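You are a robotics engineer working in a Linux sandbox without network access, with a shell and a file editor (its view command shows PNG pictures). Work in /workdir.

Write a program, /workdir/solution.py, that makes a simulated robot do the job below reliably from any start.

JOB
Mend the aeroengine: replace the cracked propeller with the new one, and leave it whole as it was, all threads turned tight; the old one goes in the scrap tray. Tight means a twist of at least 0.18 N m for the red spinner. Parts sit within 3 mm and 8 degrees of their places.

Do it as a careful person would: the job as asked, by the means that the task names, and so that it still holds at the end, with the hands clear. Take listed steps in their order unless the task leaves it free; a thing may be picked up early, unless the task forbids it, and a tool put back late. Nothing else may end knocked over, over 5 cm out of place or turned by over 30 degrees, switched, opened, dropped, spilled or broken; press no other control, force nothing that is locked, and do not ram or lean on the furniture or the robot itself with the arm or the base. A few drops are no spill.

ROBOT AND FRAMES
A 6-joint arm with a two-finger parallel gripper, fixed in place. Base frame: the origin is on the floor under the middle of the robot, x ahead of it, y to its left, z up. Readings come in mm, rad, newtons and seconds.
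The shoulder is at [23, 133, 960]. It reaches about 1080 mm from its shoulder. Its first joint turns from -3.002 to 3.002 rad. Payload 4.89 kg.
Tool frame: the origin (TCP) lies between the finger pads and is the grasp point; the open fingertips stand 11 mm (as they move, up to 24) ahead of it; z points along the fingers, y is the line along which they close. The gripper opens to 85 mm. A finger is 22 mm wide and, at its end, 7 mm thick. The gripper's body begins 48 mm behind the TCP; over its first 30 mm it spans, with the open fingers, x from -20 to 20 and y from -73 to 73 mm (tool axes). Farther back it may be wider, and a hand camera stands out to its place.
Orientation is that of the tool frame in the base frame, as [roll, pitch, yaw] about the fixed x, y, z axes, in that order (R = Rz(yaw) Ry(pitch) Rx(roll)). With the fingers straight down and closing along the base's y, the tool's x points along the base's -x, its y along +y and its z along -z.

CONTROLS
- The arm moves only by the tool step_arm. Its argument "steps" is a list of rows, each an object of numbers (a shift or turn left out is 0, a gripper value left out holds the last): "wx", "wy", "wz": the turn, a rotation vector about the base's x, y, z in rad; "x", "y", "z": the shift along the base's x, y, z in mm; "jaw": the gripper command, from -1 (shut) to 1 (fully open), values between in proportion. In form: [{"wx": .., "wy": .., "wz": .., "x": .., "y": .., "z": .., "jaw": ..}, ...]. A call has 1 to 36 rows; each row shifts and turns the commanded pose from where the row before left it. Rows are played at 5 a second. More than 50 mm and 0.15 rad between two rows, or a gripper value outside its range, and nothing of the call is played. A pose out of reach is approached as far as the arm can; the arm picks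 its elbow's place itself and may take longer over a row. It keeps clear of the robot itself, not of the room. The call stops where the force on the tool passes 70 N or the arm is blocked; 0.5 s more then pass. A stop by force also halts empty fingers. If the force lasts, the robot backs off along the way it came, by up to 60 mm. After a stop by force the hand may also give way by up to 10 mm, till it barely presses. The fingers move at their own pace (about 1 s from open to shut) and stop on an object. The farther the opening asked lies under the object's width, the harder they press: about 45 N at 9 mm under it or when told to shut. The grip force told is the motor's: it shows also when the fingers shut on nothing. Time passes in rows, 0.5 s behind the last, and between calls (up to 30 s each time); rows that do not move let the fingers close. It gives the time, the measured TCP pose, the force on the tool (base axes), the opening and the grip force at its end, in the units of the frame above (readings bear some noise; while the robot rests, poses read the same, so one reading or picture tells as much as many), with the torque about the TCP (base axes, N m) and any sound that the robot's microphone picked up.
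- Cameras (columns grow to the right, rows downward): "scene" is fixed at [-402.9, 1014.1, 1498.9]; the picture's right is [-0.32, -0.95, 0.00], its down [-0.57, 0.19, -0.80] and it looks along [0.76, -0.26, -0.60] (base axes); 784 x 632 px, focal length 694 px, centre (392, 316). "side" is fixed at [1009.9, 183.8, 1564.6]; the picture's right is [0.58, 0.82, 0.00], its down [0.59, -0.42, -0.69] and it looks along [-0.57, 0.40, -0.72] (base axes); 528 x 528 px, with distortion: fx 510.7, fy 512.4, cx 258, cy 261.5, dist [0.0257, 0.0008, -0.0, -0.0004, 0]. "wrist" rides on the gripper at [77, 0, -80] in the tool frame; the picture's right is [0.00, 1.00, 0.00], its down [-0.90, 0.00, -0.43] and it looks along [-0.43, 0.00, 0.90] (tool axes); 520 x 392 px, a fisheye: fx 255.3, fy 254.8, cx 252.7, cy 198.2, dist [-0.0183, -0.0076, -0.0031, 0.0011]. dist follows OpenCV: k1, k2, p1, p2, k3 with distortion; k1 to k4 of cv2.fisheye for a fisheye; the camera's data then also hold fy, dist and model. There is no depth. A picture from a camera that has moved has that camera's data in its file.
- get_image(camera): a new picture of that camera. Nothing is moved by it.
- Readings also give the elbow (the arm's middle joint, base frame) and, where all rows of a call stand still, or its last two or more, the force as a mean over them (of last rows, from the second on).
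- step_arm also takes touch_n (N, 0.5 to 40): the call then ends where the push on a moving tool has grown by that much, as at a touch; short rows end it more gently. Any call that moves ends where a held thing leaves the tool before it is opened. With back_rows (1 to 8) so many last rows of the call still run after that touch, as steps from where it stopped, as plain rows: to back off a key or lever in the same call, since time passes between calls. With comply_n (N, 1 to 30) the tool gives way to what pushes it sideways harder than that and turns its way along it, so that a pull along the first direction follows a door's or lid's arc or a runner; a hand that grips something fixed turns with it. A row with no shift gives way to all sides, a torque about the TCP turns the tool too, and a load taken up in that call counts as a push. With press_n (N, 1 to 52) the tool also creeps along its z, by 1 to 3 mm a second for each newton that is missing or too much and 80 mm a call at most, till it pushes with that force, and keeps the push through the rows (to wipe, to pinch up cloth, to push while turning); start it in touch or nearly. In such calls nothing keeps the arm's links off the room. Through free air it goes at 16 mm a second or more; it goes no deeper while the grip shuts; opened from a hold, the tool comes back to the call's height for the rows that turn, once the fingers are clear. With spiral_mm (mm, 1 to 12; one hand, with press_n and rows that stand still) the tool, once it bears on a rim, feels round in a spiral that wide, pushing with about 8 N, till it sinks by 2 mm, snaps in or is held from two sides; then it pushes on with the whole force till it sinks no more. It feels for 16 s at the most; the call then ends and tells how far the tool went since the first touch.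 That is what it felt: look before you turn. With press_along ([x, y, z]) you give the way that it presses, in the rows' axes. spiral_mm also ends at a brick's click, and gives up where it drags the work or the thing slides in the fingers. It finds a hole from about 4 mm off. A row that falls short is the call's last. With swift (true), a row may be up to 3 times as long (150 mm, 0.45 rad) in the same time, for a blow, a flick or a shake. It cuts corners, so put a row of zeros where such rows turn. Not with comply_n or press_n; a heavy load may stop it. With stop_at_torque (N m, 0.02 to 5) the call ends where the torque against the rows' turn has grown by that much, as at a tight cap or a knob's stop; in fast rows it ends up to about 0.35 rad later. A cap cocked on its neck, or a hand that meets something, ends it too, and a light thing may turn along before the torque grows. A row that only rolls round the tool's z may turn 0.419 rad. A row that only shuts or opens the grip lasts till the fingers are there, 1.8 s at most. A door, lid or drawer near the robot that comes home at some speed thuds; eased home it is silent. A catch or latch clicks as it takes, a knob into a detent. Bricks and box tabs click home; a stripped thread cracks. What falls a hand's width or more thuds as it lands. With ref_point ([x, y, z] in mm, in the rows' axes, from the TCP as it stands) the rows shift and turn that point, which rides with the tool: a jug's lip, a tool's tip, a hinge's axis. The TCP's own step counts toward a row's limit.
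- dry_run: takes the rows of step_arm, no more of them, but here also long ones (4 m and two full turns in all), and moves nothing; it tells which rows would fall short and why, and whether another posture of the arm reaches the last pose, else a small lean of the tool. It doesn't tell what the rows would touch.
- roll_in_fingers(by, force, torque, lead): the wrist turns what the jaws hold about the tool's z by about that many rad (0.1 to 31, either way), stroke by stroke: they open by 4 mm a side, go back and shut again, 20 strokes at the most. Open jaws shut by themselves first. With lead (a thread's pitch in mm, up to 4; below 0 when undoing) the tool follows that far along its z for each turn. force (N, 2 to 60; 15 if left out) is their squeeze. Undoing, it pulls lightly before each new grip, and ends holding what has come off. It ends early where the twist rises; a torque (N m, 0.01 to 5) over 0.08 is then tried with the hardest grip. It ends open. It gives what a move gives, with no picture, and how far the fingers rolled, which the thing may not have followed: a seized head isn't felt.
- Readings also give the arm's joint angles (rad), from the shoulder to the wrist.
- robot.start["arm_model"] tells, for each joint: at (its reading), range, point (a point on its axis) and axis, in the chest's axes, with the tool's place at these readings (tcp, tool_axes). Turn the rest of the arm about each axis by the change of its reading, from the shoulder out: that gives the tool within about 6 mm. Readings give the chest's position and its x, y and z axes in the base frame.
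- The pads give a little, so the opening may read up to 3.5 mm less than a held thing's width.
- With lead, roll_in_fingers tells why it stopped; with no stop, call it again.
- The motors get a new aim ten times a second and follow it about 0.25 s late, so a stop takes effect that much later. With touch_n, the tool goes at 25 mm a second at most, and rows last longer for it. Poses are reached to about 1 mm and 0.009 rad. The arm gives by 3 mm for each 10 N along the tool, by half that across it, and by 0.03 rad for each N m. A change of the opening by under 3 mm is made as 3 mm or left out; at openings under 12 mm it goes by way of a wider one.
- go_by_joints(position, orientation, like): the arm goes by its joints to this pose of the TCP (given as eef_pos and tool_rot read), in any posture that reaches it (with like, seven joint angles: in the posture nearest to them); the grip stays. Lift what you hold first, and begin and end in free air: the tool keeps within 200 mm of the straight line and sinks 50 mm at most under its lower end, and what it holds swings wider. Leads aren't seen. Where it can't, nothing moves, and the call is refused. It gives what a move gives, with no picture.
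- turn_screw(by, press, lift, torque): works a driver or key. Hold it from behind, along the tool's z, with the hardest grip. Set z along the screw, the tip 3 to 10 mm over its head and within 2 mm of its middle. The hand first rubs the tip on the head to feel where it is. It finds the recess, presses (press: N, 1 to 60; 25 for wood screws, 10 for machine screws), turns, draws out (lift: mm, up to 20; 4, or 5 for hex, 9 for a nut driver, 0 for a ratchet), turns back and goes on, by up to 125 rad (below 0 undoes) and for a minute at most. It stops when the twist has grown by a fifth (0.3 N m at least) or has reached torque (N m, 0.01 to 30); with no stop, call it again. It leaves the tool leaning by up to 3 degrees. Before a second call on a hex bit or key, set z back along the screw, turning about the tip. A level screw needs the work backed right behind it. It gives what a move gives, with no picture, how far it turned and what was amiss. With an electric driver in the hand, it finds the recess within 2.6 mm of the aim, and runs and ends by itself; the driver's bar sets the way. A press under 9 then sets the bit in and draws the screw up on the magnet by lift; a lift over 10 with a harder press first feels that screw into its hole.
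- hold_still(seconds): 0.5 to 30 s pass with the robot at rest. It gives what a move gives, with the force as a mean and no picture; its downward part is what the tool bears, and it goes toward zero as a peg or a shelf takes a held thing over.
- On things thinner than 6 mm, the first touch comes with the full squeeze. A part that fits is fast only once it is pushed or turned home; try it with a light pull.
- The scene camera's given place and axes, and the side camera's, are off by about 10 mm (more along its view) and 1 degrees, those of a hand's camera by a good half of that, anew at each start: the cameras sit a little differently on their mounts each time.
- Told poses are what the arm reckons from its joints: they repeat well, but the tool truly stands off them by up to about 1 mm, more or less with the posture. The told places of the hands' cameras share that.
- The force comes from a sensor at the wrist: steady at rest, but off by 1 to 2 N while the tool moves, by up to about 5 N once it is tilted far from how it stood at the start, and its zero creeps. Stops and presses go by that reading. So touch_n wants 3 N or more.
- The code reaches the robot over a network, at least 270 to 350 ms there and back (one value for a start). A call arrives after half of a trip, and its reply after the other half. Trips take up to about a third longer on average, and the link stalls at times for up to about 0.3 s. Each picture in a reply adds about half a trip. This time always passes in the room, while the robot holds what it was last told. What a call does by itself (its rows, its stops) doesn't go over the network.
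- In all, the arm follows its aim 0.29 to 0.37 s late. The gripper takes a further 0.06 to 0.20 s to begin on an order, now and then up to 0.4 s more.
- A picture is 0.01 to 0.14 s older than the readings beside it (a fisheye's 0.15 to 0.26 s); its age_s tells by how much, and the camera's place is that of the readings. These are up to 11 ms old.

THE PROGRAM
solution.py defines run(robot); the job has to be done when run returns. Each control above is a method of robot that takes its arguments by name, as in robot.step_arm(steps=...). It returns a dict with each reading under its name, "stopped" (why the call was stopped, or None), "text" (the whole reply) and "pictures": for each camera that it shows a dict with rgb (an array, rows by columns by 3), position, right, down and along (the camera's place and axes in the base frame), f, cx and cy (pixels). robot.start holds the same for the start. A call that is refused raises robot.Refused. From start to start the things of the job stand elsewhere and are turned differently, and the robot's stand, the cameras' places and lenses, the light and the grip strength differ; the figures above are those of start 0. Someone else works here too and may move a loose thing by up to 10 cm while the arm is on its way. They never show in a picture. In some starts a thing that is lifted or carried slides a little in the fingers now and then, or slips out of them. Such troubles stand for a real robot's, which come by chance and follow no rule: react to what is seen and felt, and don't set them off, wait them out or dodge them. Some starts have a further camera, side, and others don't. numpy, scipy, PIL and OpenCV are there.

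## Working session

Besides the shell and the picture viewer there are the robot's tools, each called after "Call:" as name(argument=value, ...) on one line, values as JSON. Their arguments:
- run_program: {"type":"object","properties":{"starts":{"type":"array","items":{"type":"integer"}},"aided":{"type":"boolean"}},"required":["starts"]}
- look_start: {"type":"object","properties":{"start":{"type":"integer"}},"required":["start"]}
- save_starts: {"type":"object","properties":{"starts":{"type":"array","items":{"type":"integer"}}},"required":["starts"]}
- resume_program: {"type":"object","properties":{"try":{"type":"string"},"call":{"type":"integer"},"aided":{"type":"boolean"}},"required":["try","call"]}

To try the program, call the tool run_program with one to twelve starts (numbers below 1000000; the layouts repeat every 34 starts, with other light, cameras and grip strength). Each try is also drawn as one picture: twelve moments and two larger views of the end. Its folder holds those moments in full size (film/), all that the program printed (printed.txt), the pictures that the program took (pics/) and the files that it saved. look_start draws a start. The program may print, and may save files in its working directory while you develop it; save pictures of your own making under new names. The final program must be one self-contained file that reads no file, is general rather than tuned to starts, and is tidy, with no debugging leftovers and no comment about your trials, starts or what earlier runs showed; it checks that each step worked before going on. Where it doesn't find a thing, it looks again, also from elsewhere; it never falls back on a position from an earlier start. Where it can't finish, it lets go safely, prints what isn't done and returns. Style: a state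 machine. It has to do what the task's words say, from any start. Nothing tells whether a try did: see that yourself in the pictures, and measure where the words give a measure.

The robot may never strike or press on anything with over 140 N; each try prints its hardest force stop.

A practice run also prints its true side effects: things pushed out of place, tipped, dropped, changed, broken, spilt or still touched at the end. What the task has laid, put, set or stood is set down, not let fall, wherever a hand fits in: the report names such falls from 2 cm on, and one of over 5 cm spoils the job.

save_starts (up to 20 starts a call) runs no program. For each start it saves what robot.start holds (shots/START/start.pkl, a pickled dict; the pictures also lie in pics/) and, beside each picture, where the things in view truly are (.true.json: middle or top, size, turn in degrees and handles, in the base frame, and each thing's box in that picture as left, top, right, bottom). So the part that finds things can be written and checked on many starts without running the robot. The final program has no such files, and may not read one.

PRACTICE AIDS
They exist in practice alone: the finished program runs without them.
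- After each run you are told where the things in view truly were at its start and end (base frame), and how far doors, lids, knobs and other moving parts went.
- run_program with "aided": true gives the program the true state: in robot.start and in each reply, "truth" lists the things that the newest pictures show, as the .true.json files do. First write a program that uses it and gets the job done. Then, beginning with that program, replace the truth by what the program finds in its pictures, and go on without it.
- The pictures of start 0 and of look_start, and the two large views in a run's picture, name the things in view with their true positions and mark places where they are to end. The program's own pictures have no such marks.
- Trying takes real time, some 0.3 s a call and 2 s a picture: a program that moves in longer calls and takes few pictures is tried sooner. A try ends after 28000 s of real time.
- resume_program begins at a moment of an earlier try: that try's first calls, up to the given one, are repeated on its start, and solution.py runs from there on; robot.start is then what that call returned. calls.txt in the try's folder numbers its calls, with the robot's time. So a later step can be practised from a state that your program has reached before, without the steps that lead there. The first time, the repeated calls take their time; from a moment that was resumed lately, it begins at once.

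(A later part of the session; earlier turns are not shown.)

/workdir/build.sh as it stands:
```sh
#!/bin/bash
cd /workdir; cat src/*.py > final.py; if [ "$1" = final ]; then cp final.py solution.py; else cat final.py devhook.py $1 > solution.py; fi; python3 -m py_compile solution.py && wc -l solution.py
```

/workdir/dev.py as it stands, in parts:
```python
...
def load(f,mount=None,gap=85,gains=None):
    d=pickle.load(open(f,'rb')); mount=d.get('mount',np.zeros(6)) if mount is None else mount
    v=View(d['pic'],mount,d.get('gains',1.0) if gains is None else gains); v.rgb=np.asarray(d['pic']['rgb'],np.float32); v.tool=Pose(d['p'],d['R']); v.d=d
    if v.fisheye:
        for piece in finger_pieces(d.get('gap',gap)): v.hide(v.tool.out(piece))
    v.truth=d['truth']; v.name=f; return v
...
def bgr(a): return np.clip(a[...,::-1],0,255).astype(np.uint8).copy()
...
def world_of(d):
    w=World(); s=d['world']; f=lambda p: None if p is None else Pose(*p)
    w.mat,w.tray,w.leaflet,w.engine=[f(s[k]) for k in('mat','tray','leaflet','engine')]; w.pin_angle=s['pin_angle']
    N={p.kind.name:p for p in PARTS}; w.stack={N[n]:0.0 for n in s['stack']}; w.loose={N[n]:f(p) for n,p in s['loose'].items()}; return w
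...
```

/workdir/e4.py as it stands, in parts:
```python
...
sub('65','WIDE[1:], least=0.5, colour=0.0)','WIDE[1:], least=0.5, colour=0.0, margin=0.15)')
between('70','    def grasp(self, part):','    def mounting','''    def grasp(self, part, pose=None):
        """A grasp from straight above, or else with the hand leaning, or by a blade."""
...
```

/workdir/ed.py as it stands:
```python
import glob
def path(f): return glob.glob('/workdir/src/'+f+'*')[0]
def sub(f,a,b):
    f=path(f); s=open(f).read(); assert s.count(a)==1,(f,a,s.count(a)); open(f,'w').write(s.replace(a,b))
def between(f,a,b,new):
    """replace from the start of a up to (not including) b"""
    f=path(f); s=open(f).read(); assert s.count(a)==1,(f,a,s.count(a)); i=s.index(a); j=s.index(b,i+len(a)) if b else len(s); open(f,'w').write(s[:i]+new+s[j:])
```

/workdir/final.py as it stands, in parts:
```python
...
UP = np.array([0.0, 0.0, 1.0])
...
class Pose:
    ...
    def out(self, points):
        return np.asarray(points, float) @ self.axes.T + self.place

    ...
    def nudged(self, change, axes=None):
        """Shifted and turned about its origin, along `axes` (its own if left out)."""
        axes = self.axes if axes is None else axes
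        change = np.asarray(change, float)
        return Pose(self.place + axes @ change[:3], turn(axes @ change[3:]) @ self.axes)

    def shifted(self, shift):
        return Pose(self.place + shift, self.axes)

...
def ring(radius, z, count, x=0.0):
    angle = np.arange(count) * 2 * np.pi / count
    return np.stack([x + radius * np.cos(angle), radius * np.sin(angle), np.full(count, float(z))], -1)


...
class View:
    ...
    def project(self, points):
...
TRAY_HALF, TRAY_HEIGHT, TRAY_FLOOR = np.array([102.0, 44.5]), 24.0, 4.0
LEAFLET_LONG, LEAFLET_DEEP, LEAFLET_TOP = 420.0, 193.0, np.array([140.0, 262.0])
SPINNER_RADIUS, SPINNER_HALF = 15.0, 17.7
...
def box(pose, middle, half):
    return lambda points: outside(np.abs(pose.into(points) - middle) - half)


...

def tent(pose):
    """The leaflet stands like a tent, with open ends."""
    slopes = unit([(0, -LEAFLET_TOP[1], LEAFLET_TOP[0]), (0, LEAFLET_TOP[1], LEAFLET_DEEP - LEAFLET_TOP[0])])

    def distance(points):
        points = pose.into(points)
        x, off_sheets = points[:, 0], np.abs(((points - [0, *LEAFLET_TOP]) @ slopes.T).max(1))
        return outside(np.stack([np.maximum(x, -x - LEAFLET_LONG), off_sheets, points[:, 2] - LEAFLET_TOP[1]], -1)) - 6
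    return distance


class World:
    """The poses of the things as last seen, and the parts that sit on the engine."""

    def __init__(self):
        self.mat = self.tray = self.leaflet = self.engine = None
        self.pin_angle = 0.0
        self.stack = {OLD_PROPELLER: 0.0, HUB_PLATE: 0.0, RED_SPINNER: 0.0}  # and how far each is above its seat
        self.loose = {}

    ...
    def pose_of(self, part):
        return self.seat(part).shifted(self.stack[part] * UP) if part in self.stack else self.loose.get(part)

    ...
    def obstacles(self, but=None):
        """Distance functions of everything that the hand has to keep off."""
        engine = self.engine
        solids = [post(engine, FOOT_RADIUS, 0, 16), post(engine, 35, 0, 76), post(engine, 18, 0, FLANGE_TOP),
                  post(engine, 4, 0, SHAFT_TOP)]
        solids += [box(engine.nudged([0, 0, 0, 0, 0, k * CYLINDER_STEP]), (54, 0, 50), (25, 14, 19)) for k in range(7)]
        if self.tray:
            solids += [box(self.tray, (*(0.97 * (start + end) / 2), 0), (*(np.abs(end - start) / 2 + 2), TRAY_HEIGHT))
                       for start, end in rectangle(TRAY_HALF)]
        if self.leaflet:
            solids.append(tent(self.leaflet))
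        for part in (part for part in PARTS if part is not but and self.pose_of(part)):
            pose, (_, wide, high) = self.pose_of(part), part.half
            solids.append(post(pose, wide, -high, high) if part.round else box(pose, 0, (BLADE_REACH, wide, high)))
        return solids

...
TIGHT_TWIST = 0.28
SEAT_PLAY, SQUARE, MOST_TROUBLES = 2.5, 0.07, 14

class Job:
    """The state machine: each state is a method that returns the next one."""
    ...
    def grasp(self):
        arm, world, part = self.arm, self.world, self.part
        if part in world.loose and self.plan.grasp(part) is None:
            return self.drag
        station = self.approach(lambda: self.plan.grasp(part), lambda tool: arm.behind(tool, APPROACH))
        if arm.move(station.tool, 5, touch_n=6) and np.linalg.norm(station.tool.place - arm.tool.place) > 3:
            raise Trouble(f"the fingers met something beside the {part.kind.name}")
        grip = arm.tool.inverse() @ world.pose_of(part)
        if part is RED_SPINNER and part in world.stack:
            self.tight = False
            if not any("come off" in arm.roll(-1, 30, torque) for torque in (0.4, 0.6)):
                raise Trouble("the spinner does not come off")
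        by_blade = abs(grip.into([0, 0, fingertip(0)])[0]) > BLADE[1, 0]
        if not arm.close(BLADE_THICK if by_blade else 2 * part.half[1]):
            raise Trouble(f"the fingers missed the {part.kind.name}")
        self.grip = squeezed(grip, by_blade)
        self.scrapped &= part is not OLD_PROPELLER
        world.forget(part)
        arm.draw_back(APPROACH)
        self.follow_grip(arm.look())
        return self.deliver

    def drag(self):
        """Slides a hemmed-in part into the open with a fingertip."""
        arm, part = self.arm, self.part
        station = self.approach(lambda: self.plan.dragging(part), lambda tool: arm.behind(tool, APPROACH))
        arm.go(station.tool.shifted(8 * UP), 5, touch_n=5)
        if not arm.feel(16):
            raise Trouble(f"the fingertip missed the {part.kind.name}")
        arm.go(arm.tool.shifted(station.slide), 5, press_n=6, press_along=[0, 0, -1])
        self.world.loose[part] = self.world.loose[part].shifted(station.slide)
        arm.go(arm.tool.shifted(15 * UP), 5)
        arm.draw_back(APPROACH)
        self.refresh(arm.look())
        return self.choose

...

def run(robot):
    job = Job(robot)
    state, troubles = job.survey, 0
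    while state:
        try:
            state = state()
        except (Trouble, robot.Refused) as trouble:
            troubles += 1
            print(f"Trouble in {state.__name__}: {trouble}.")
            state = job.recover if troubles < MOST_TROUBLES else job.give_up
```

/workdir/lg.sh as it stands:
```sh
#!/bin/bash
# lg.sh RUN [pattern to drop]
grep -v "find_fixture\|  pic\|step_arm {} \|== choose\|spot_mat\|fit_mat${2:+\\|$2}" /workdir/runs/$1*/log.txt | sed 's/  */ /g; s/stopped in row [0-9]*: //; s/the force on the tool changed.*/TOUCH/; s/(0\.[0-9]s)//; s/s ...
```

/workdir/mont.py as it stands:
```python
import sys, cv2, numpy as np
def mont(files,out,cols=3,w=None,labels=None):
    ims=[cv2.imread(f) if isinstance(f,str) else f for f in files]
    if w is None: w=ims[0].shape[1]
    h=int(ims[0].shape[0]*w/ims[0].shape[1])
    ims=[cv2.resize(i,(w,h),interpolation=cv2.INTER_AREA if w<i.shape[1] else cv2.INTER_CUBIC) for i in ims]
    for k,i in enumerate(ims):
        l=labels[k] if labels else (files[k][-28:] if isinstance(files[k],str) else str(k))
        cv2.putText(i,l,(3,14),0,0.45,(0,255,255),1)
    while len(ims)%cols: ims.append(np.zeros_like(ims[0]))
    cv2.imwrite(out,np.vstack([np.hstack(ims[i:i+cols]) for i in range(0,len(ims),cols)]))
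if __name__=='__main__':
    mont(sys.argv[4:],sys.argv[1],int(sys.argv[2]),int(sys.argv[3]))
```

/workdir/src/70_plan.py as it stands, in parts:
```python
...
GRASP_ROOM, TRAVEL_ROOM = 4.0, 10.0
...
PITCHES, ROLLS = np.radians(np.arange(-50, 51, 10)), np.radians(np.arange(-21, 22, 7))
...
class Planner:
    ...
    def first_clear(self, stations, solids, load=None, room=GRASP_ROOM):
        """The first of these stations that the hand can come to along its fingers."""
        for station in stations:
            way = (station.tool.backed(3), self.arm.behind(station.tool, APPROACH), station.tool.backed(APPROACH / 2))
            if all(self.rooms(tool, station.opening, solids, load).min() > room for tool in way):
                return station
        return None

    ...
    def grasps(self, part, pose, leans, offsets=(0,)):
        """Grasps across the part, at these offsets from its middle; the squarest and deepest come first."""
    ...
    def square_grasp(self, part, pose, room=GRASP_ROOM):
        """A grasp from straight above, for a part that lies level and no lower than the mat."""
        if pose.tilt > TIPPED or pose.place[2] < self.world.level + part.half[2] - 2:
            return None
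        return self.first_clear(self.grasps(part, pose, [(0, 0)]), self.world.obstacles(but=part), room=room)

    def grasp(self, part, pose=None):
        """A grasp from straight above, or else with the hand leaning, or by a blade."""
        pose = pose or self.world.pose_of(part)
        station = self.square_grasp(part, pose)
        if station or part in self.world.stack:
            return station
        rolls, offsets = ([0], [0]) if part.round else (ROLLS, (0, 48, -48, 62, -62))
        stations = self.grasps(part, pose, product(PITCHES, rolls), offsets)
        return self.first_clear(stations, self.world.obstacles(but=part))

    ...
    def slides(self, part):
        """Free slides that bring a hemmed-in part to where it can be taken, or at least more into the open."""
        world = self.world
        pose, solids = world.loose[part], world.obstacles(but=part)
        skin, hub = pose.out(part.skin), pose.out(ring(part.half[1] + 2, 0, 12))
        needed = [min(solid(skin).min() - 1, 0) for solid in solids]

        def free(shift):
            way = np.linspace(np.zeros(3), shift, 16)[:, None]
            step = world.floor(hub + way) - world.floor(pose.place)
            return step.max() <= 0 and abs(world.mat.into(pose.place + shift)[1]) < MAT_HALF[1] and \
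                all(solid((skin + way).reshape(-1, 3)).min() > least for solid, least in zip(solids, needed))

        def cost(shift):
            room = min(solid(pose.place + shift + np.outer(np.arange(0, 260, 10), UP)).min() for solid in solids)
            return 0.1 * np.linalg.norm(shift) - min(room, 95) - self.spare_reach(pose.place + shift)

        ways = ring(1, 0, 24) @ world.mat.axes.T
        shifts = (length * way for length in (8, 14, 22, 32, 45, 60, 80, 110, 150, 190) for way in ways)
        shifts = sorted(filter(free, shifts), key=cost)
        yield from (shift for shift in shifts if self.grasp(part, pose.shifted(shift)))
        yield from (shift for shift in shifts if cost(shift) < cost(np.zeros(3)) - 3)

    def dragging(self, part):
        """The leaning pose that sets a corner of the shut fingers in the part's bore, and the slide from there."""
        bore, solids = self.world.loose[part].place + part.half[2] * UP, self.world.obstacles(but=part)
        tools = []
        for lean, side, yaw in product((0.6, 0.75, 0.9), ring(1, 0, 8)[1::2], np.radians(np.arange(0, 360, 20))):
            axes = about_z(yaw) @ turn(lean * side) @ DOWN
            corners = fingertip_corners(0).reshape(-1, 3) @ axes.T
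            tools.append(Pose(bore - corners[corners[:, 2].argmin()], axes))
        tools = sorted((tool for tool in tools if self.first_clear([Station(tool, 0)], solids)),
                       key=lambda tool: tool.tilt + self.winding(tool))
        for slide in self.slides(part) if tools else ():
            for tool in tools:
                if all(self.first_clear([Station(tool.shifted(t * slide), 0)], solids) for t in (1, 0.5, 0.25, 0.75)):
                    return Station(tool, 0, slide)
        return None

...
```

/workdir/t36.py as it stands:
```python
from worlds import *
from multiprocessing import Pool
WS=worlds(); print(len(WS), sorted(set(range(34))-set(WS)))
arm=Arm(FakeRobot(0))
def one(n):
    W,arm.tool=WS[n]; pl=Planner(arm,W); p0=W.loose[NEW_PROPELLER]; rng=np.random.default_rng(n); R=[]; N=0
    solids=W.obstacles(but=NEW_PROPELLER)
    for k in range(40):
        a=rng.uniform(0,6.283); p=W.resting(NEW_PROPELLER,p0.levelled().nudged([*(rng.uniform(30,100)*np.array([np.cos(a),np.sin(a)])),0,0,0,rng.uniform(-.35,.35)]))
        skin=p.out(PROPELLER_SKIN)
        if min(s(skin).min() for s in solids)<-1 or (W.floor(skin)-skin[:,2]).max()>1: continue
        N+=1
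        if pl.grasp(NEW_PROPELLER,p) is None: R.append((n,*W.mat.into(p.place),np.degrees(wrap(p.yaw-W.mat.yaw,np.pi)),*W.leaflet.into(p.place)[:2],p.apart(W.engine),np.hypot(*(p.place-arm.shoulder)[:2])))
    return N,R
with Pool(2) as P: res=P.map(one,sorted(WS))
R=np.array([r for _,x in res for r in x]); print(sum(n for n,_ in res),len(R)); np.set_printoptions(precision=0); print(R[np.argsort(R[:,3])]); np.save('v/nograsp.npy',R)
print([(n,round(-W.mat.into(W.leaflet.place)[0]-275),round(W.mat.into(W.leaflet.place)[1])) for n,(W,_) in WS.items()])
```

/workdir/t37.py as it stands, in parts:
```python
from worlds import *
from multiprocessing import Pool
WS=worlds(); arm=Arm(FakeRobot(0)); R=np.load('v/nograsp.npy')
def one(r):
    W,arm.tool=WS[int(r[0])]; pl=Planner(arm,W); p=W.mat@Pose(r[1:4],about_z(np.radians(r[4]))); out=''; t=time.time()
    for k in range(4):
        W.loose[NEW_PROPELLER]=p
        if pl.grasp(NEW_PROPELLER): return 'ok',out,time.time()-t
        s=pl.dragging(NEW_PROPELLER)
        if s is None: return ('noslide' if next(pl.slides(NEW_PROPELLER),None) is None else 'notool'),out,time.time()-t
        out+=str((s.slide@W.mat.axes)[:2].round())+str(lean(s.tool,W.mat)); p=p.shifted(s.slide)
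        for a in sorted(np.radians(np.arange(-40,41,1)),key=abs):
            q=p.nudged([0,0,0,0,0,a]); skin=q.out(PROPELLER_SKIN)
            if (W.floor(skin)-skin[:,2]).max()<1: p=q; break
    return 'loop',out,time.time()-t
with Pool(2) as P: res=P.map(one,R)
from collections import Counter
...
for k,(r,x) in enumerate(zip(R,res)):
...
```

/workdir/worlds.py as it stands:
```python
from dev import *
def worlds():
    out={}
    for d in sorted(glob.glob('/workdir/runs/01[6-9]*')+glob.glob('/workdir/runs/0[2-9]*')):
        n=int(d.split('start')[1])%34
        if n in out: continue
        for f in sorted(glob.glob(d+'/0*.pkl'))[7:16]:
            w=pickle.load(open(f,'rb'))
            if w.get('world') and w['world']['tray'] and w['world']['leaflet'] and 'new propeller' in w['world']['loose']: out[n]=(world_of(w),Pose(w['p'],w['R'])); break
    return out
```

Call:
resume_program(try="023_start53", call=42, aided=true)

```text
start 53: the program ran to its end; ended at 255 s after 64 calls; force stops 0; side effects: none; picture: runs/024_start53/film.png
truly, at the start (base frame, mm): model aeroengine middle [644.0, 610.0, 850.0], turned -97.0 degrees; new propeller middle [453.0, 747.0, 793.0], turned -139.0 degrees; hub plate middle [643.0, 611.0, 895.0], turned -97.0 degrees; red spinner middle [643.0, 611.0, 918.0], turned -97.0 degrees; cracked propeller middle [643.0, 611.0, 884.0], turned -97.0 degrees; scrap tray top [823.0, 406.0, 793.0], turned -46.0 degrees; scrap tray middle [823.0, 406.0, 801.0], turned -46.0 degrees; teal project board middle [670.0, 564.0, 784.0], turned -46.0 degrees
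truly, at the end (base frame, mm): model aeroengine middle [644.0, 610.0, 850.0], turned -97.0 degrees; new propeller middle [509.0, 713.0, 796.0], turned -156.0 degrees; hub plate middle [643.0, 611.0, 895.0], turned -97.0 degrees; red spinner middle [643.0, 611.0, 918.0], turned -97.0 degrees; cracked propeller middle [643.0, 611.0, 884.0], turned -97.0 degrees; scrap tray top [823.0, 406.0, 793.0], turned -46.0 degrees; teal project board middle [670.0, 564.0, 784.0], turned -46.0 degrees; timer dial middle [679.0, 841.0, 828.0], turned to 0.0 degrees (shut 0.0, open 355.0); kitchen timer middle [679.0, 841.0, 797.0], turned -45.0 degrees; steel parts dish middle [778.0, 771.0, 801.0], turned -45.0 degrees; aeroengine leaflet middle [294.0, 954.0, 913.0], turned -47.0 degrees; black computer mouse middle [636.0, 962.0, 801.0], turned -42.0 degrees; right mouse button middle [665.0, 969.0, 810.0], turned to -0.0 degrees (shut 0.0, open 2.0); left mouse button middle [639.0, 992.0, 810.0], turned to -0.0 degrees (shut 0.0, open 2.0); scroll wheel middle [657.0, 986.0, 802.0], turned to 0.0 degrees (shut 0.0, open 360.0); pencil middle [866.0, 689.0, 784.0], turned 43.0 degrees
truly, parts that move: timer dial turns from 0 (shut) to 355 (open) degrees: 0 at the start, 0 to 0 on the way, 0 at the end; right mouse button turns from 0 (shut) to 2 (open) degrees: -0 at the start, -0 to -0 on the way, -0 at the end; scroll wheel turns from 0 (shut) to 360 (open) degrees: 0 at the start, 0 to 0 on the way, 0 at the end; left mouse button turns from 0 (shut) to 2 (open) degrees: -0 at the start, -0 to -0 on the way, -0 at the end; tweezer leg turns from 0 (shut) to 6 (open) degrees: -0 at the start, -0 to -0 on the way, -0 at the end
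```

```bash
cd /workdir && ./lg.sh 024_start53 'find_leaflet'
```

```text
 81 #2 == find
 85 #6 find_loose new propeller [325. 160.] -> P[465.7 806.5 787. ][0. 0. 27.5] q0.87 
 85 #6 == grasp
 85 #6 grasp new propeller -> None 
 85 #6 == drag
 85 #6 grasp new propeller P[481. 790.7 787. ][0. 0. 27.5] -> None 
 85 #6 grasp new propeller P[465.2 774.5 787. ][0. 0. 27.5] -> None 
 85 #6 grasp new propeller P[476.4 787.3 787. ][0. 0. 27.5] -> None 
 85 #6 grasp new propeller P[453.3 763.2 787. ][0. 0. 27.5] -> None 
 85 #6 grasp new propeller P[484.6 795.2 787. ][0. 0. 27.5] -> None 
 85 #6 grasp new propeller P[471. 785.2 787. ][0. 0. 27.5] -> None 
 85 #6 grasp new propeller P[465.3 784.5 787. ][0. 0. 27.5] -> None 
 85 #6 grasp new propeller P[475.4 796.5 787. ][0. 0. 27.5] -> None 
 85 #6 grasp new propeller P[456.9 775.7 787. ][0. 0. 27.5] -> None 
 85 #6 grasp new propeller P[472.5 794.3 787. ][0. 0. 27.5] -> None 
 85 #6 grasp new propeller P[469.1 792.9 787. ][0. 0. 27.5] -> None 
 85 #6 grasp new propeller P[477.7 799.3 787. ][0. 0. 27.5] -> None 
 85 #6 grasp new propeller P[486.9 800.5 787. ][0. 0. 27.5] -> None 
 85 #6 grasp new propeller P[459.7 785.4 787. ][0. 0. 27.5] -> None 
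 85 #6 grasp new propeller P[465.5 792.5 787. ][0. 0. 27.5] -> None 
 85 #6 grasp new propeller P[469.6 799.5 787. ][0. 0. 27.5] -> None 
 85 #6 grasp new propeller P[467.6 798.8 787. ][0. 0. 27.5] -> None 
 85 #6 grasp new propeller P[471.3 800.8 787. ][0. 0. 27.5] -> None 
 85 #6 grasp new propeller P[461.9 793.1 787. ][0. 0. 27.5] -> None 
 85 #6 grasp new propeller P[465.6 798.5 787. ][0. 0. 27.5] -> None 
 85 #6 grasp new propeller P[449.2 779.1 787. ][0. 0. 27.5] -> S(P[454.1 778.5 809.5][-172.9 9.9 28.7] o46) 
 85 #6 dragging new propeller -> S(P[469.2 805.8 821. ][154.2 23.5 -105.5] o0) (12.7s)
 106 #10 find_loose new propeller -> P[466.9 806.3 787. ][0. 0. 26.9] q0.81 q0.37 q0.42 q0.32 q0.38 q0.47 q0.29 
 106 #10 grasp new propeller P[482.2 790.5 787. ][0. 0. 26.9] -> None 
 106 #10 grasp new propeller P[466.3 774.3 787. ][0. 0. 26.9] -> None 
 106 #10 grasp new propeller P[477.6 787.1 787. ][0. 0. 26.9] -> None 
 106 #10 grasp new propeller P[454.5 763.1 787. ][0. 0. 26.9] -> None 
 106 #10 grasp new propeller P[472.2 785. 787. ][0. 0. 26.9] -> None 
 106 #10 grasp new propeller P[485.7 795. 787. ][0. 0. 26.9] -> None 
 106 #10 grasp new propeller P[466.5 784.3 787. ][0. 0. 26.9] -> None 
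 106 #10 grasp new propeller P[476.6 796.3 787. ][0. 0. 26.9] -> None 
 106 #10 grasp new propeller P[458.1 775.6 787. ][0. 0. 26.9] -> None 
 106 #10 grasp new propeller P[473.7 794.1 787. ][0. 0. 26.9] -> None 
 106 #10 grasp new propeller P[470.3 792.7 787. ][0. 0. 26.9] -> None 
 106 #10 grasp new propeller P[478.9 799.1 787. ][0. 0. 26.9] -> None 
 106 #10 grasp new propeller P[488. 800.3 787. ][0. 0. 26.9] -> None 
 106 #10 grasp new propeller P[460.8 785.2 787. ][0. 0. 26.9] -> None 
 106 #10 grasp new propeller P[466.6 792.3 787. ][0. 0. 26.9] -> None 
 106 #10 grasp new propeller P[470.8 799.3 787. ][0. 0. 26.9] -> None 
 106 #10 grasp new propeller P[468.8 798.6 787. ][0. 0. 26.9] -> None 
 106 #10 grasp new propeller P[472.4 800.6 787. ][0. 0. 26.9] -> None 
 106 #10 grasp new propeller P[463. 792.9 787. ][0. 0. 26.9] -> None 
 106 #10 grasp new propeller P[466.7 798.3 787. ][0. 0. 26.9] -> None 
 106 #10 grasp new propeller P[450.4 778.9 787. ][0. 0. 26.9] -> S(P[455.2 778.2 809.5][-172.9 9.9 28.2] o46) 
 106 #10 dragging new propeller -> S(P[470.4 805.6 821. ][154.2 23.5 -105.5] o0) (13.0s)
 126 #14 {'touch_n': 5} [470.1 806.4 827.9] gap 0.0 32.3  
 129 #15 {'touch_n': 4.0} [470.7 806.6 819.3] gap 0.0 32.4  TOUCH
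 131 #16 {'press_n': 6, 'press_along': [0, 0, -1]} [454.7 780.2 820.1] gap 0.0 32.9  
 136 #18 {'touch_n': 7} [471.6 753.9 876.6] gap 0.0 32.5  
 136 #19 TRUTH new propeller [451. 786. 787.] -149.0 1
 136 #19 find_loose new propeller -> P[451.3 784. 789.1][-1.3 -0.4 30. ] q0.27 q0.77 q0.70 q0.86 
 136 #19 == grasp
 136 #19 grasp new propeller -> None 
 136 #19 == drag
 136 #19 grasp new propeller P[472.4 777.9 789.1][-1.3 -0.4 30. ] -> None 
 136 #19 grasp new propeller P[456.6 762.6 789.1][-1.3 -0.4 30. ] -> None 
 136 #19 grasp new propeller P[473.3 783.6 789.1][-1.3 -0.4 30. ] -> None 
 136 #19 grasp new propeller P[482.3 791.7 789.1][-1.3 -0.4 30. ] -> None 
 136 #19 grasp new propeller P[450.9 762. 789.1][-1.3 -0.4 30. ] -> None 
 136 #19 grasp new propeller P[461. 773.9 789.1][-1.3 -0.4 30. ] -> None 
 136 #19 grasp new propeller P[463.3 776.8 789.1][-1.3 -0.4 30. ] -> None 
 136 #19 grasp new propeller P[458.1 771.7 789.1][-1.3 -0.4 30. ] -> None 
 136 #19 grasp new propeller P[464.7 780.1 789.1][-1.3 -0.4 30. ] -> None 
 136 #19 grasp new propeller P[454.7 770.4 789.1][-1.3 -0.4 30. ] -> None 
 136 #19 grasp new propeller P[472.6 789.3 789.1][-1.3 -0.4 30. ] -> None 
 136 #19 grasp new propeller P[465.3 783.7 789.1][-1.3 -0.4 30. ] -> None 
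 136 #19 grasp new propeller P[451. 770. 789.1][-1.3 -0.4 30. ] -> None 
 136 #19 grasp new propeller P[456.8 778.2 789.1][-1.3 -0.4 30. ] -> None 
 136 #19 grasp new propeller P[458.1 779.8 789.1][-1.3 -0.4 30. ] -> S(P[462.9 779.5 811.1][172.9 -9.9 -148.8] o38) 
 136 #19 dragging new propeller -> S(P[454.8 783.3 823. ][154.2 23.5 -105.5] o0) (9.1s)
 148 #21 find_loose new propeller -> P[451. 786.3 787. ][0. 0. 30.5] q0.86 
 148 #21 grasp new propeller P[469.8 775. 787. ][0. 0. 30.5] -> None 
 148 #21 grasp new propeller P[461.7 767.1 787. ][0. 0. 30.5] -> None 
 148 #21 grasp new propeller P[472.1 780.2 787. ][0. 0. 30.5] -> None 
 148 #21 grasp new propeller P[456.3 764.9 787. ][0. 0. 30.5] -> None 
 148 #21 grasp new propeller P[473. 785.9 787. ][0. 0. 30.5] -> None 
 148 #21 grasp new propeller P[482. 794.1 787. ][0. 0. 30.5] -> None 
 148 #21 grasp new propeller P[450.6 764.3 787. ][0. 0. 30.5] -> None 
 148 #21 grasp new propeller P[460.7 776.2 787. ][0. 0. 30.5] -> None 
 148 #21 grasp new propeller P[463. 779.1 787. ][0. 0. 30.5] -> None 
 148 #21 grasp new propeller P[457.8 774. 787. ][0. 0. 30.5] -> None 
 148 #21 grasp new propeller P[464.4 782.4 787. ][0. 0. 30.5] -> None 
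 148 #21 grasp new propeller P[454.4 772.7 787. ][0. 0. 30.5] -> None 
 148 #21 grasp new propeller P[472.3 791.6 787. ][0. 0. 30.5] -> None 
 148 #21 grasp new propeller P[465. 786.1 787. ][0. 0. 30.5] -> None 
 148 #21 grasp new propeller P[450.7 772.3 787. ][0. 0. 30.5] -> S(P[455.6 771.9 809.5][172.9 -9.9 -148.3] o38) 
 148 #21 dragging new propeller -> S(P[454.5 785.6 821. ][154.2 23.5 -105.5] o0) (8.5s)
 164 #25 {'touch_n': 5} [454.5 785.9 828.7] gap 0.0 32.8  
 167 #26 {'touch_n': 4.0} [454.9 786.3 818.7] gap 0.0 32.6  TOUCH
 168 #27 {'press_n': 6, 'press_along': [0, 0, -1]} [454.2 773. 817.4] gap 0.0 32.3  
 174 #29 {'touch_n': 7} [472.6 746.4 875.4] gap 0.0 32.8  
 174 #30 TRUTH new propeller [448. 775. 787.] -148.0 0
 174 #30 find_loose new propeller -> P[447.8 775.2 787. ][0. 0. 32.2] q0.88 
 174 #30 == grasp
 174 #30 grasp new propeller -> None 
 174 #30 == drag
 174 #30 grasp new propeller P[469.8 774.8 787. ][0. 0. 32.2] -> None 
 174 #30 grasp new propeller P[447.4 753.2 787. ][0. 0. 32.2] -> None 
 174 #30 grasp new propeller P[457.5 765.1 787. ][0. 0. 32.2] -> None 
 174 #30 grasp new propeller P[459.8 768. 787. ][0. 0. 32.2] -> None 
 174 #30 grasp new propeller P[454.6 763. 787. ][0. 0. 32.2] -> None 
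 174 #30 grasp new propeller P[461.3 771.4 787. ][0. 0. 32.2] -> None 
 174 #30 grasp new propeller P[451.2 761.6 787. ][0. 0. 32.2] -> None 
 174 #30 grasp new propeller P[469.1 780.6 787. ][0. 0. 32.2] -> None 
 174 #30 grasp new propeller P[461.8 775. 787. ][0. 0. 32.2] -> None 
 174 #30 grasp new propeller P[417. 723.7 787. ][0. 0. 32.2] -> S(P[364.5 690.7 804.2][-180. 0. -147.8] o42) 
 174 #30 dragging new propeller -> S(P[450.9 773.4 821. ][154.2 23.5 -125.5] o0) (5.3s)
 182 #32 find_loose new propeller -> P[447.7 775.6 787. ][0. 0. 32.2] q0.86 
 182 #32 grasp new propeller P[469.7 775.2 787. ][0. 0. 32.2] -> None 
 182 #32 grasp new propeller P[447.3 753.6 787. ][0. 0. 32.2] -> None 
 182 #32 grasp new propeller P[457.4 765.5 787. ][0. 0. 32.2] -> None 
 182 #32 grasp new propeller P[459.7 768.4 787. ][0. 0. 32.2] -> None 
 182 #32 grasp new propeller P[454.5 763.4 787. ][0. 0. 32.2] -> None 
 182 #32 grasp new propeller P[461.1 771.7 787. ][0. 0. 32.2] -> None 
 182 #32 grasp new propeller P[451.1 762. 787. ][0. 0. 32.2] -> None 
 182 #32 grasp new propeller P[469. 780.9 787. ][0. 0. 32.2] -> None 
 182 #32 grasp new propeller P[461.7 775.4 787. ][0. 0. 32.2] -> None 
 182 #32 grasp new propeller P[416.8 724.1 787. ][0. 0. 32.2] -> S(P[364.4 691.1 804.2][-180. 0. -147.8] o42) 
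 182 #32 dragging new propeller -> S(P[450.7 773.8 821. ][154.2 23.5 -125.5] o0) (5.5s)
 194 #35 {'touch_n': 5} [450.4 773.6 828.3] gap 0.0 32.3  
 197 #36 {'touch_n': 4.0} [450.6 773.2 818.6] gap 0.0 32.6  TOUCH
 200 #37 {'press_n': 6, 'press_along': [0, 0, -1]} [419.3 722.5 816.6] gap 0.0 32.3  
 206 #39 {'touch_n': 7} [426.9 691.1 873.3] gap 0.0 32.7  
 206 #40 TRUTH new propeller [414. 728. 787.] -138.0 0
 206 #40 find_loose new propeller -> P[413.5 728.7 787. ][0. 0. 41.5] q0.80 q0.34 q0.34 q0.29 q0.26 q0.39 q0.35 
 206 #40 == grasp
 206 #40 grasp new propeller -> S(P[367.1 687.6 804.2][-180. 0. -138.5] o42) 
 206 #40 grasp new propeller -> S(P[367.1 687.6 804.2][-180. 0. -138.5] o42) 
 212 #44 find_loose new propeller -> P[413.6 728.6 787. ][0. 0. 41.7] q0.84 
 212 #44 grasp new propeller -> S(P[367.3 687.4 804.2][180. 0. -138.3] o42) 
 220 #48 {'touch_n': 6} [367. 687.4 804. ] gap 41.1 0.0  
 227 #51 {'touch_n': 7} [366.5 687.3 858.8] gap 4.0 37.7  
 227 #52 TRUTH new propeller [414. 730. 849.] -138.0 73
 227 #52 find_in_hand P[366.9 687.7 858.4][-179.8 -0.4 -137.9] new propeller P[-62.2 -0. 17.1][107.5 1.2 -178.6] -> None q0.13 q0.11 q0.27 q0.19 q0.11 q0.18 q0.16 q0.08 
 227 #52 == set_down
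 227 #52 parking new propeller P[-62.2 -0. 17.1][107.5 1.2 -178.6] -> S(P[456.6 679.6 811.5][128.4 0.8 -153. ] o44) (2.0s)
 233 #54 TRUTH new propeller [529. 675. 842.] -154.0 21
 233 #54 find_in_hand P[475.6 641.5 846. ][128.5 1. -153.4] new propeller P[-62.2 -0. 17.1][107.5 1.2 -178.6] -> None q0.18 q0.08 q0.16 q0.17 q0.08 q0.18 q0.20 q0.09 
 233 #54 parking new propeller P[-62.2 -0. 17.1][107.5 1.2 -178.6] -> S(P[456.3 680. 811.5][128.4 0.8 -153.4] o44) (1.8s)
 244 #58 {'touch_n': 5} [456.7 680. 825.5] gap 4.0 37.1  
 247 #59 {'touch_n': 4.0} [456.9 679.8 810.2] gap 4.0 37.0  TOUCH
 255 #63 {'touch_n': 7} [475.1 641.8 859.3] gap 44.0 0.0  
 255 #64 TRUTH new propeller [509. 713. 796.] -156.0 0
 255 #64 find_loose new propeller -> P[508.8 714. 796. ][0. 0. 24.] q0.90 
```

View /workdir/runs/024_start53/film.png

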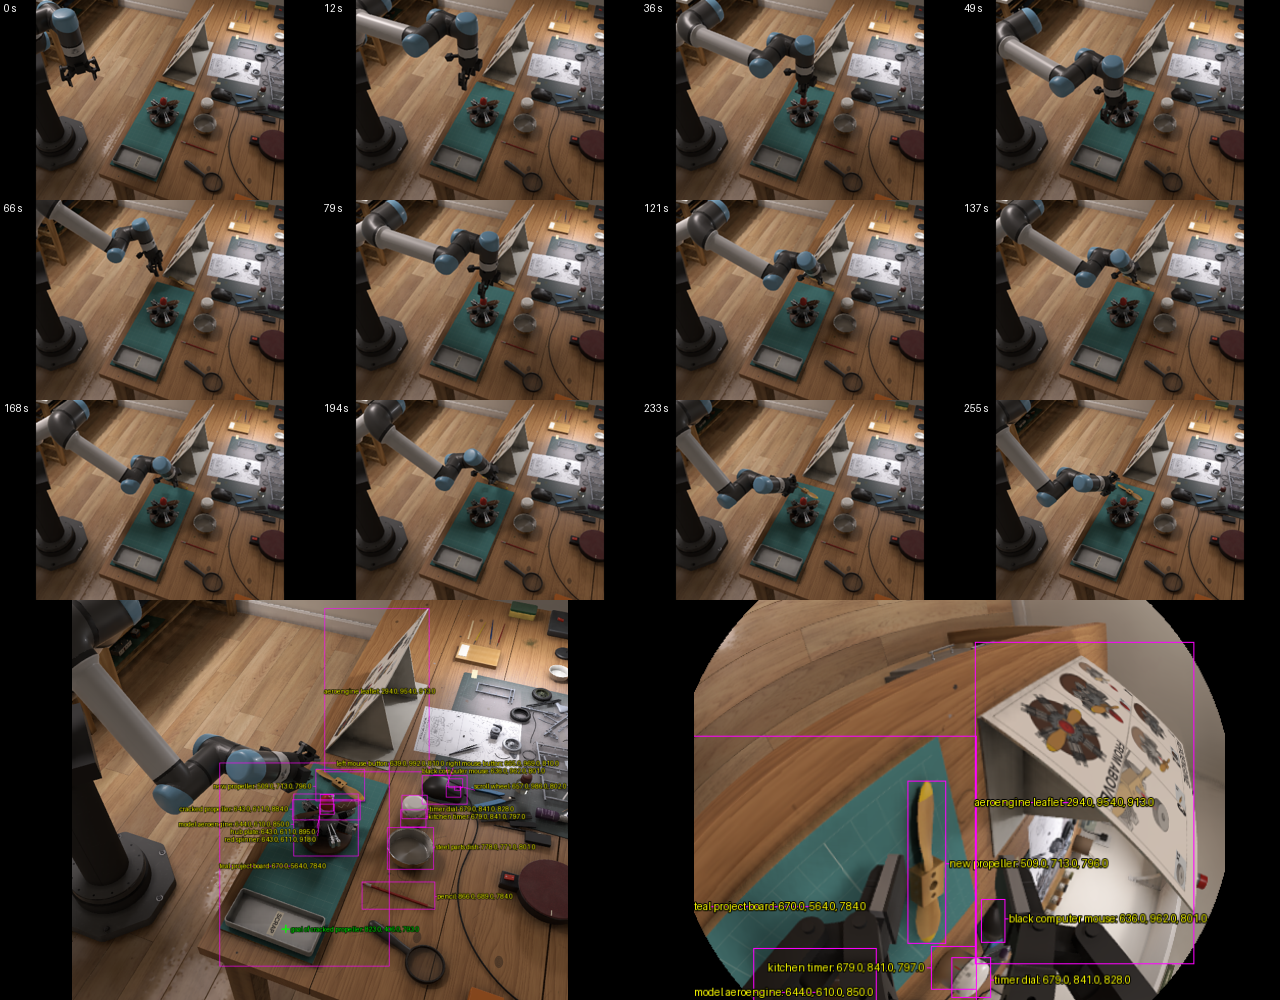

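```bash
cd /workdir && cat > t39.py <<'EOF'
from dev import *
ims=[]
for k in ('023_start53/009','023_start53/012','024_start53/011'):
    v=load('runs/%s.pkl'%k); W=world_of(v.d); im=cv2.resize(bgr(v.rgb*1.2),None,fx=2,fy=2,interpolation=cv2.INTER_CUBIC)
    for a,b,c in (([0,0,0],[0,*LEAFLET_TOP],(0,255,0)),([0,LEAFLET_DEEP,0],[0,*(0.6*LEAFLET_TOP)],(0,0,255)),([0,0,0],[0,LEAFLET_DEEP,0],(255,0,0))):
        for p in v.project(W.leaflet.out(np.linspace(a,b,11))): cv2.circle(im,tuple(int(x) for x in p*2+.5),2,c,-1)
    ims.append(im[:,520:])
cv2.imwrite('v/a.png',np.hstack(ims))
EOF
ls runs/024_start53/*.pkl | tail -1; python3 t39.py
```

```text
runs/024_start53/011.pkl
```

View /workdir/v/a.png

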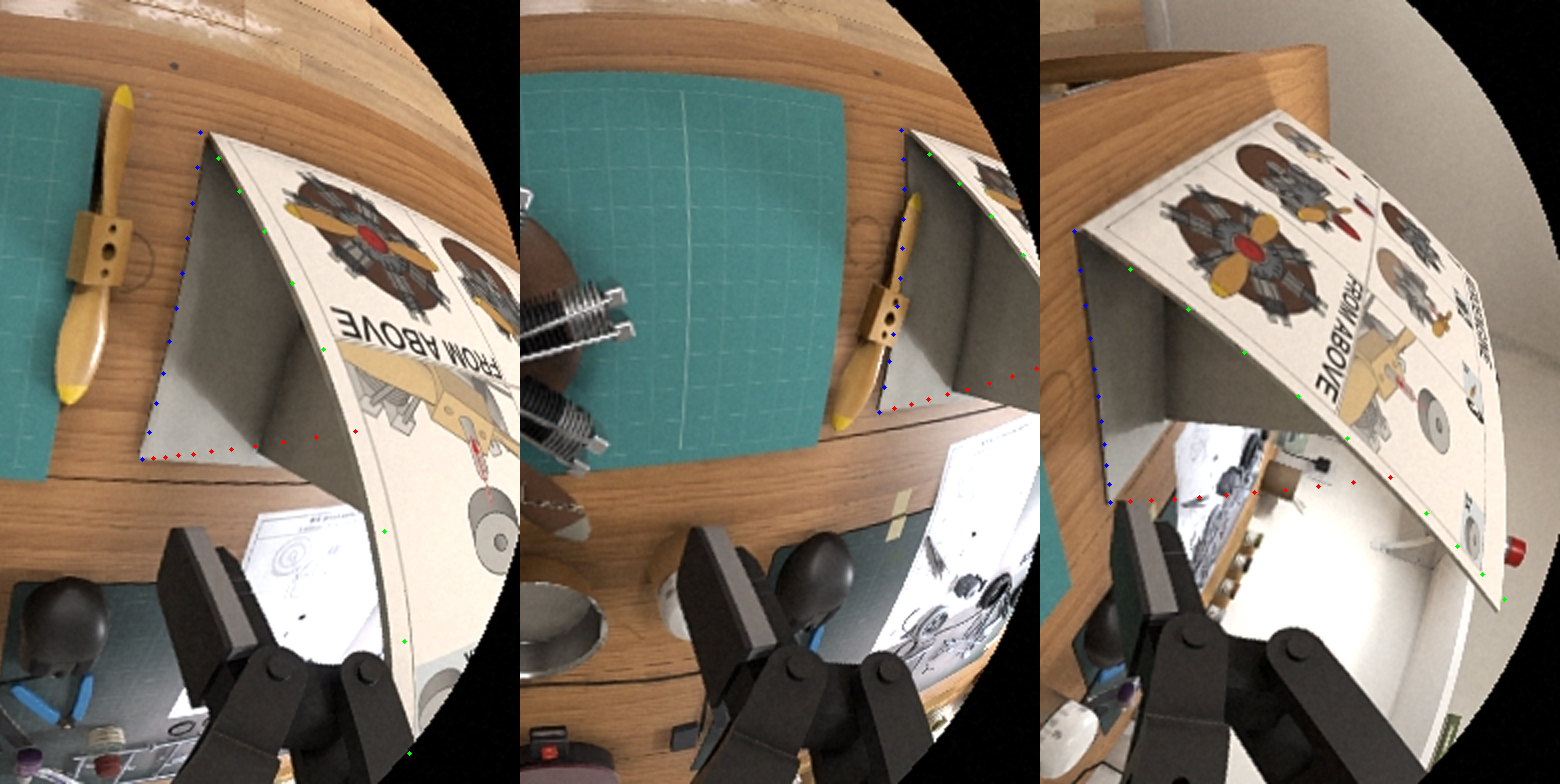

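```bash
cd /workdir && cat > e10.py <<'EOF'
from ed import *
between('60','def tent(pose):','class World','')
sub('60','''            solids.append(tent(self.leaflet))
''','''            slope, half = np.arctan2(*LEAFLET_TOP), np.linalg.norm(LEAFLET_TOP) / 2
            sheet = self.leaflet.nudged([-LEAFLET_HALF, 0, 0, -slope, 0, 0])
            solids += [box(sheet, (0, 2, half), (LEAFLET_HALF + 6, 9, half + 6)),
                       box(self.leaflet, (-LEAFLET_HALF, 0.75 * LEAFLET_DEEP, 0), (LEAFLET_HALF - 70, 50, 170))]
''')
sub('30','LEAFLET_LONG, LEAFLET_DEEP, LEAFLET_TOP = 420.0,','LEAFLET_HALF, LEAFLET_DEEP, LEAFLET_TOP = 210.0,')
sub('70','def grasp(self, part, pose=None):','def grasp(self, part, pose=None, room=GRASP_ROOM):')
sub('70','station = self.square_grasp(part, pose)\n','station = self.square_grasp(part, pose, room)\n')
sub('70','return self.first_clear(stations, self.world.obstacles(but=part))','return self.first_clear(stations, self.world.obstacles(but=part), room=room)')
sub('70','if self.grasp(part, pose.shifted(shift)))','if self.grasp(part, pose.shifted(shift), TRAVEL_ROOM))')
EOF
python3 e10.py; sed -i 's/; print(R\[np.argsort(R\[:,3\])\])//; $d' t36.py; python3 t36.py; time python3 t37.py
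```

```text
34 []
1043 78
Still running in the background as job /tmp/bash_jobs.1000/3ebf76155b4a (pid 6567).
```

```bash
cat /tmp/bash_jobs.1000/3ebf76155b4a/stdout /tmp/bash_jobs.1000/3ebf76155b4a/stderr
```

```text
34 []
1043 78
Counter({'ok': 65, 'notool': 9, 'noslide': 4}) 158.93326592445374
[   2. -318.  -33.   -2.   85.   26.   59.  356.  870.] ('ok', '[ 23. -23.][ 30. -20.]')
[   2. -343.    8.   -2.   79.   -3.   98.  381.  918.] ('noslide', '[45.  0.][ 32. -15.][  8. -31.][ 30. -20.]')
[   6. -252.   41.    7.   88.   58.  127.  214.  950.] ('ok', '[ 42. -42.][ 24. -27.]')
[   6. -318.   30.   -2.   86.   -8.  122.  277.  967.] ('noslide', '[ 23. -23.][34.  1.]')
[   8. -320.  -31.   -2.   72.   -1.   99.  298.  889.] ('ok', '[28. 16.][31. 19.][ -0. -80.][ 31. -19.]')
[  12. -187.   52.    7.   88.  139.  119.  106.  842.] ('ok', '[ -39. -145.][-23. -28.]')
[  19. -311.   52.   -2.   73.   21.  151.  262.  931.] ('ok', '[ 21. -77.][ 31. -18.][ -0. -32.][ 24. -27.]')
[ 22. -92.  65.   7.  77. 206. 154.  97. 933.] ('notool', '')
[ 22. -95.  18.   7. -73. 203. 107.  83. 887.] ('notool', '')
[  22. -109.   42.    7.  -68.  189.  131.  102.  913.] ('ok', '[-78. -78.][-31. -19.]')
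[  22. -100.    4.    7.  -70.  198.   93.   88.  874.] ('notool', '')
[  23. -109.   27.    7.   73.  250.   62.   89.  854.] ('notool', '')
[  25. -297.   14.   -2.   83.   47.  153.  242.  893.] ('ok', '[-2.  8.][ 31. -17.]')
[  26. -220.   78.    7.   40.  127.  177.  218. 1003.] ('ok', '[  -0. -110.][ 23. -28.]')
[  28. -327.  151.   -2.   89.   55.  244.  295. 1043.] ('notool', '')
[  28. -367.   92.   -2.  -72.   10.  189.  301. 1011.] ('notool', '')
[  28. -301.  151.   -2.  -89.   81.  243.  275. 1032.] ('notool', '')
[  28. -341.  142.   -2.  -84.   40.  237.  301. 1042.] ('notool', '')
[  29. -308.   34.   -2.   87.    5.  120.  237.  956.] ('noslide', '[ 16. -16.][34.  2.]')
[  29. -321.    8.   -2.  -75.  -12.   96.  250.  938.] ('noslide', '[22.  0.][ 50. -21.][  8. -31.][34.  2.]')
[  29. -265.   11.    7.   71.   45.   92.  193.  917.] ('ok', '[ 55. -95.][ 25. -27.]')
[  29. -156.   43.    7.  -88.  157.  109.   88.  910.] ('notool', '')

real	10m45.852s
user	18m47.470s
sys	0m0.186s
```

```bash
cd /workdir && cat > e11.py <<'EOF'
from ed import *
sub('70','def grasp(self, part, pose=None, room=GRASP_ROOM):','def grasp(self, part):')
sub('70','        pose = pose or self.world.pose_of(part)\n','        pose = self.world.pose_of(part)\n')
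sub('70','station = self.square_grasp(part, pose, room)\n','station = self.square_grasp(part, pose)\n')
sub('70','return self.first_clear(stations, self.world.obstacles(but=part), room=room)','return self.first_clear(stations, self.world.obstacles(but=part))')
sub('70','if self.grasp(part, pose.shifted(shift), TRAVEL_ROOM))','if takeable(shift))')
sub('70','''        ways = ring(1, 0, 24)''','''        def takeable(shift):
            stations = self.grasps(part, pose.shifted(shift), product(PITCHES[1::2], [0]), (0, 62, -62))
            return self.first_clear(stations, solids, room=TRAVEL_ROOM)

        ways = ring(1, 0, 24)''')
sub('70','self.world.loose[part].place + part.half[2] * UP,','self.world.loose[part].out(part.half[2] * UP),')
sub('80','if part in world.loose and self.plan.grasp(part) is None:','if part in world.loose and not part.round and self.plan.grasp(part) is None:')
sub('80','Slides a hemmed-in part into','Slides a hemmed-in propeller into')
sub('70','bring a hemmed-in part to','bring a hemmed-in propeller to')
sub('80','SEAT_PLAY, SQUARE, MOST_TROUBLES = 2.5, 0.07, 14','SEAT_PLAY, SQUARE = 2.5, 0.07\nMOST_STEPS, MOST_TROUBLES = 150, 14')
between('80','def run(robot):',None,'''def run(robot):
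    job = Job(robot)
    state, steps, troubles = job.survey, 0, 0
    while state:
        steps += 1
        if steps > MOST_STEPS or troubles > MOST_TROUBLES:
            state = job.give_up
        try:
            state = state()
        except (Trouble, robot.Refused) as trouble:
            print(f"Trouble in {state.__name__}: {trouble}.")
            state, troubles = job.recover, troubles + 1
''')
EOF
python3 e11.py; time python3 t37.py | grep -v "'ok'" | cut -c1-150; ./build.sh
```

```text
[   6. -318.   30.   -2.   86.   -8.  122.  277.  967.] ('noslide', '[ 23. -23.][34.  1.]')
[  12. -316.   33.   -2.   76.    9.  122.  226.  882.] ('noslide', '[23. 23.][34.  8.]')
[ 22. -92.  65.   7.  77. 206. 154.  97. 933.] ('notool', '')
[ 22. -95.  18.   7. -73. 203. 107.  83. 887.] ('notool', '')
[  22. -100.    4.    7.  -70.  198.   93.   88.  874.] ('notool', '')
[  23. -109.   27.    7.   73.  250.   62.   89.  854.] ('notool', '')
[  28. -327.  151.   -2.   89.   55.  244.  295. 1043.] ('notool', '')
[  28. -367.   92.   -2.  -72.   10.  189.  301. 1011.] ('notool', '')
[  28. -301.  151.   -2.  -89.   81.  243.  275. 1032.] ('notool', '')
[  28. -341.  142.   -2.  -84.   40.  237.  301. 1042.] ('notool', '')
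[  29. -308.   34.   -2.   87.    5.  120.  237.  956.] ('noslide', '[ 16. -16.][34.  2.]')
[  29. -321.    8.   -2.  -75.  -12.   96.  250.  938.] ('noslide', '[22.  0.][ 50. -21.][  8. -31.][34.  2.]')
[  29. -156.   43.    7.  -88.  157.  109.   88.  910.] ('notool', '')
1645 solution.py
real	3m46.233s
user	6m37.530s
sys	0m0.126s
```

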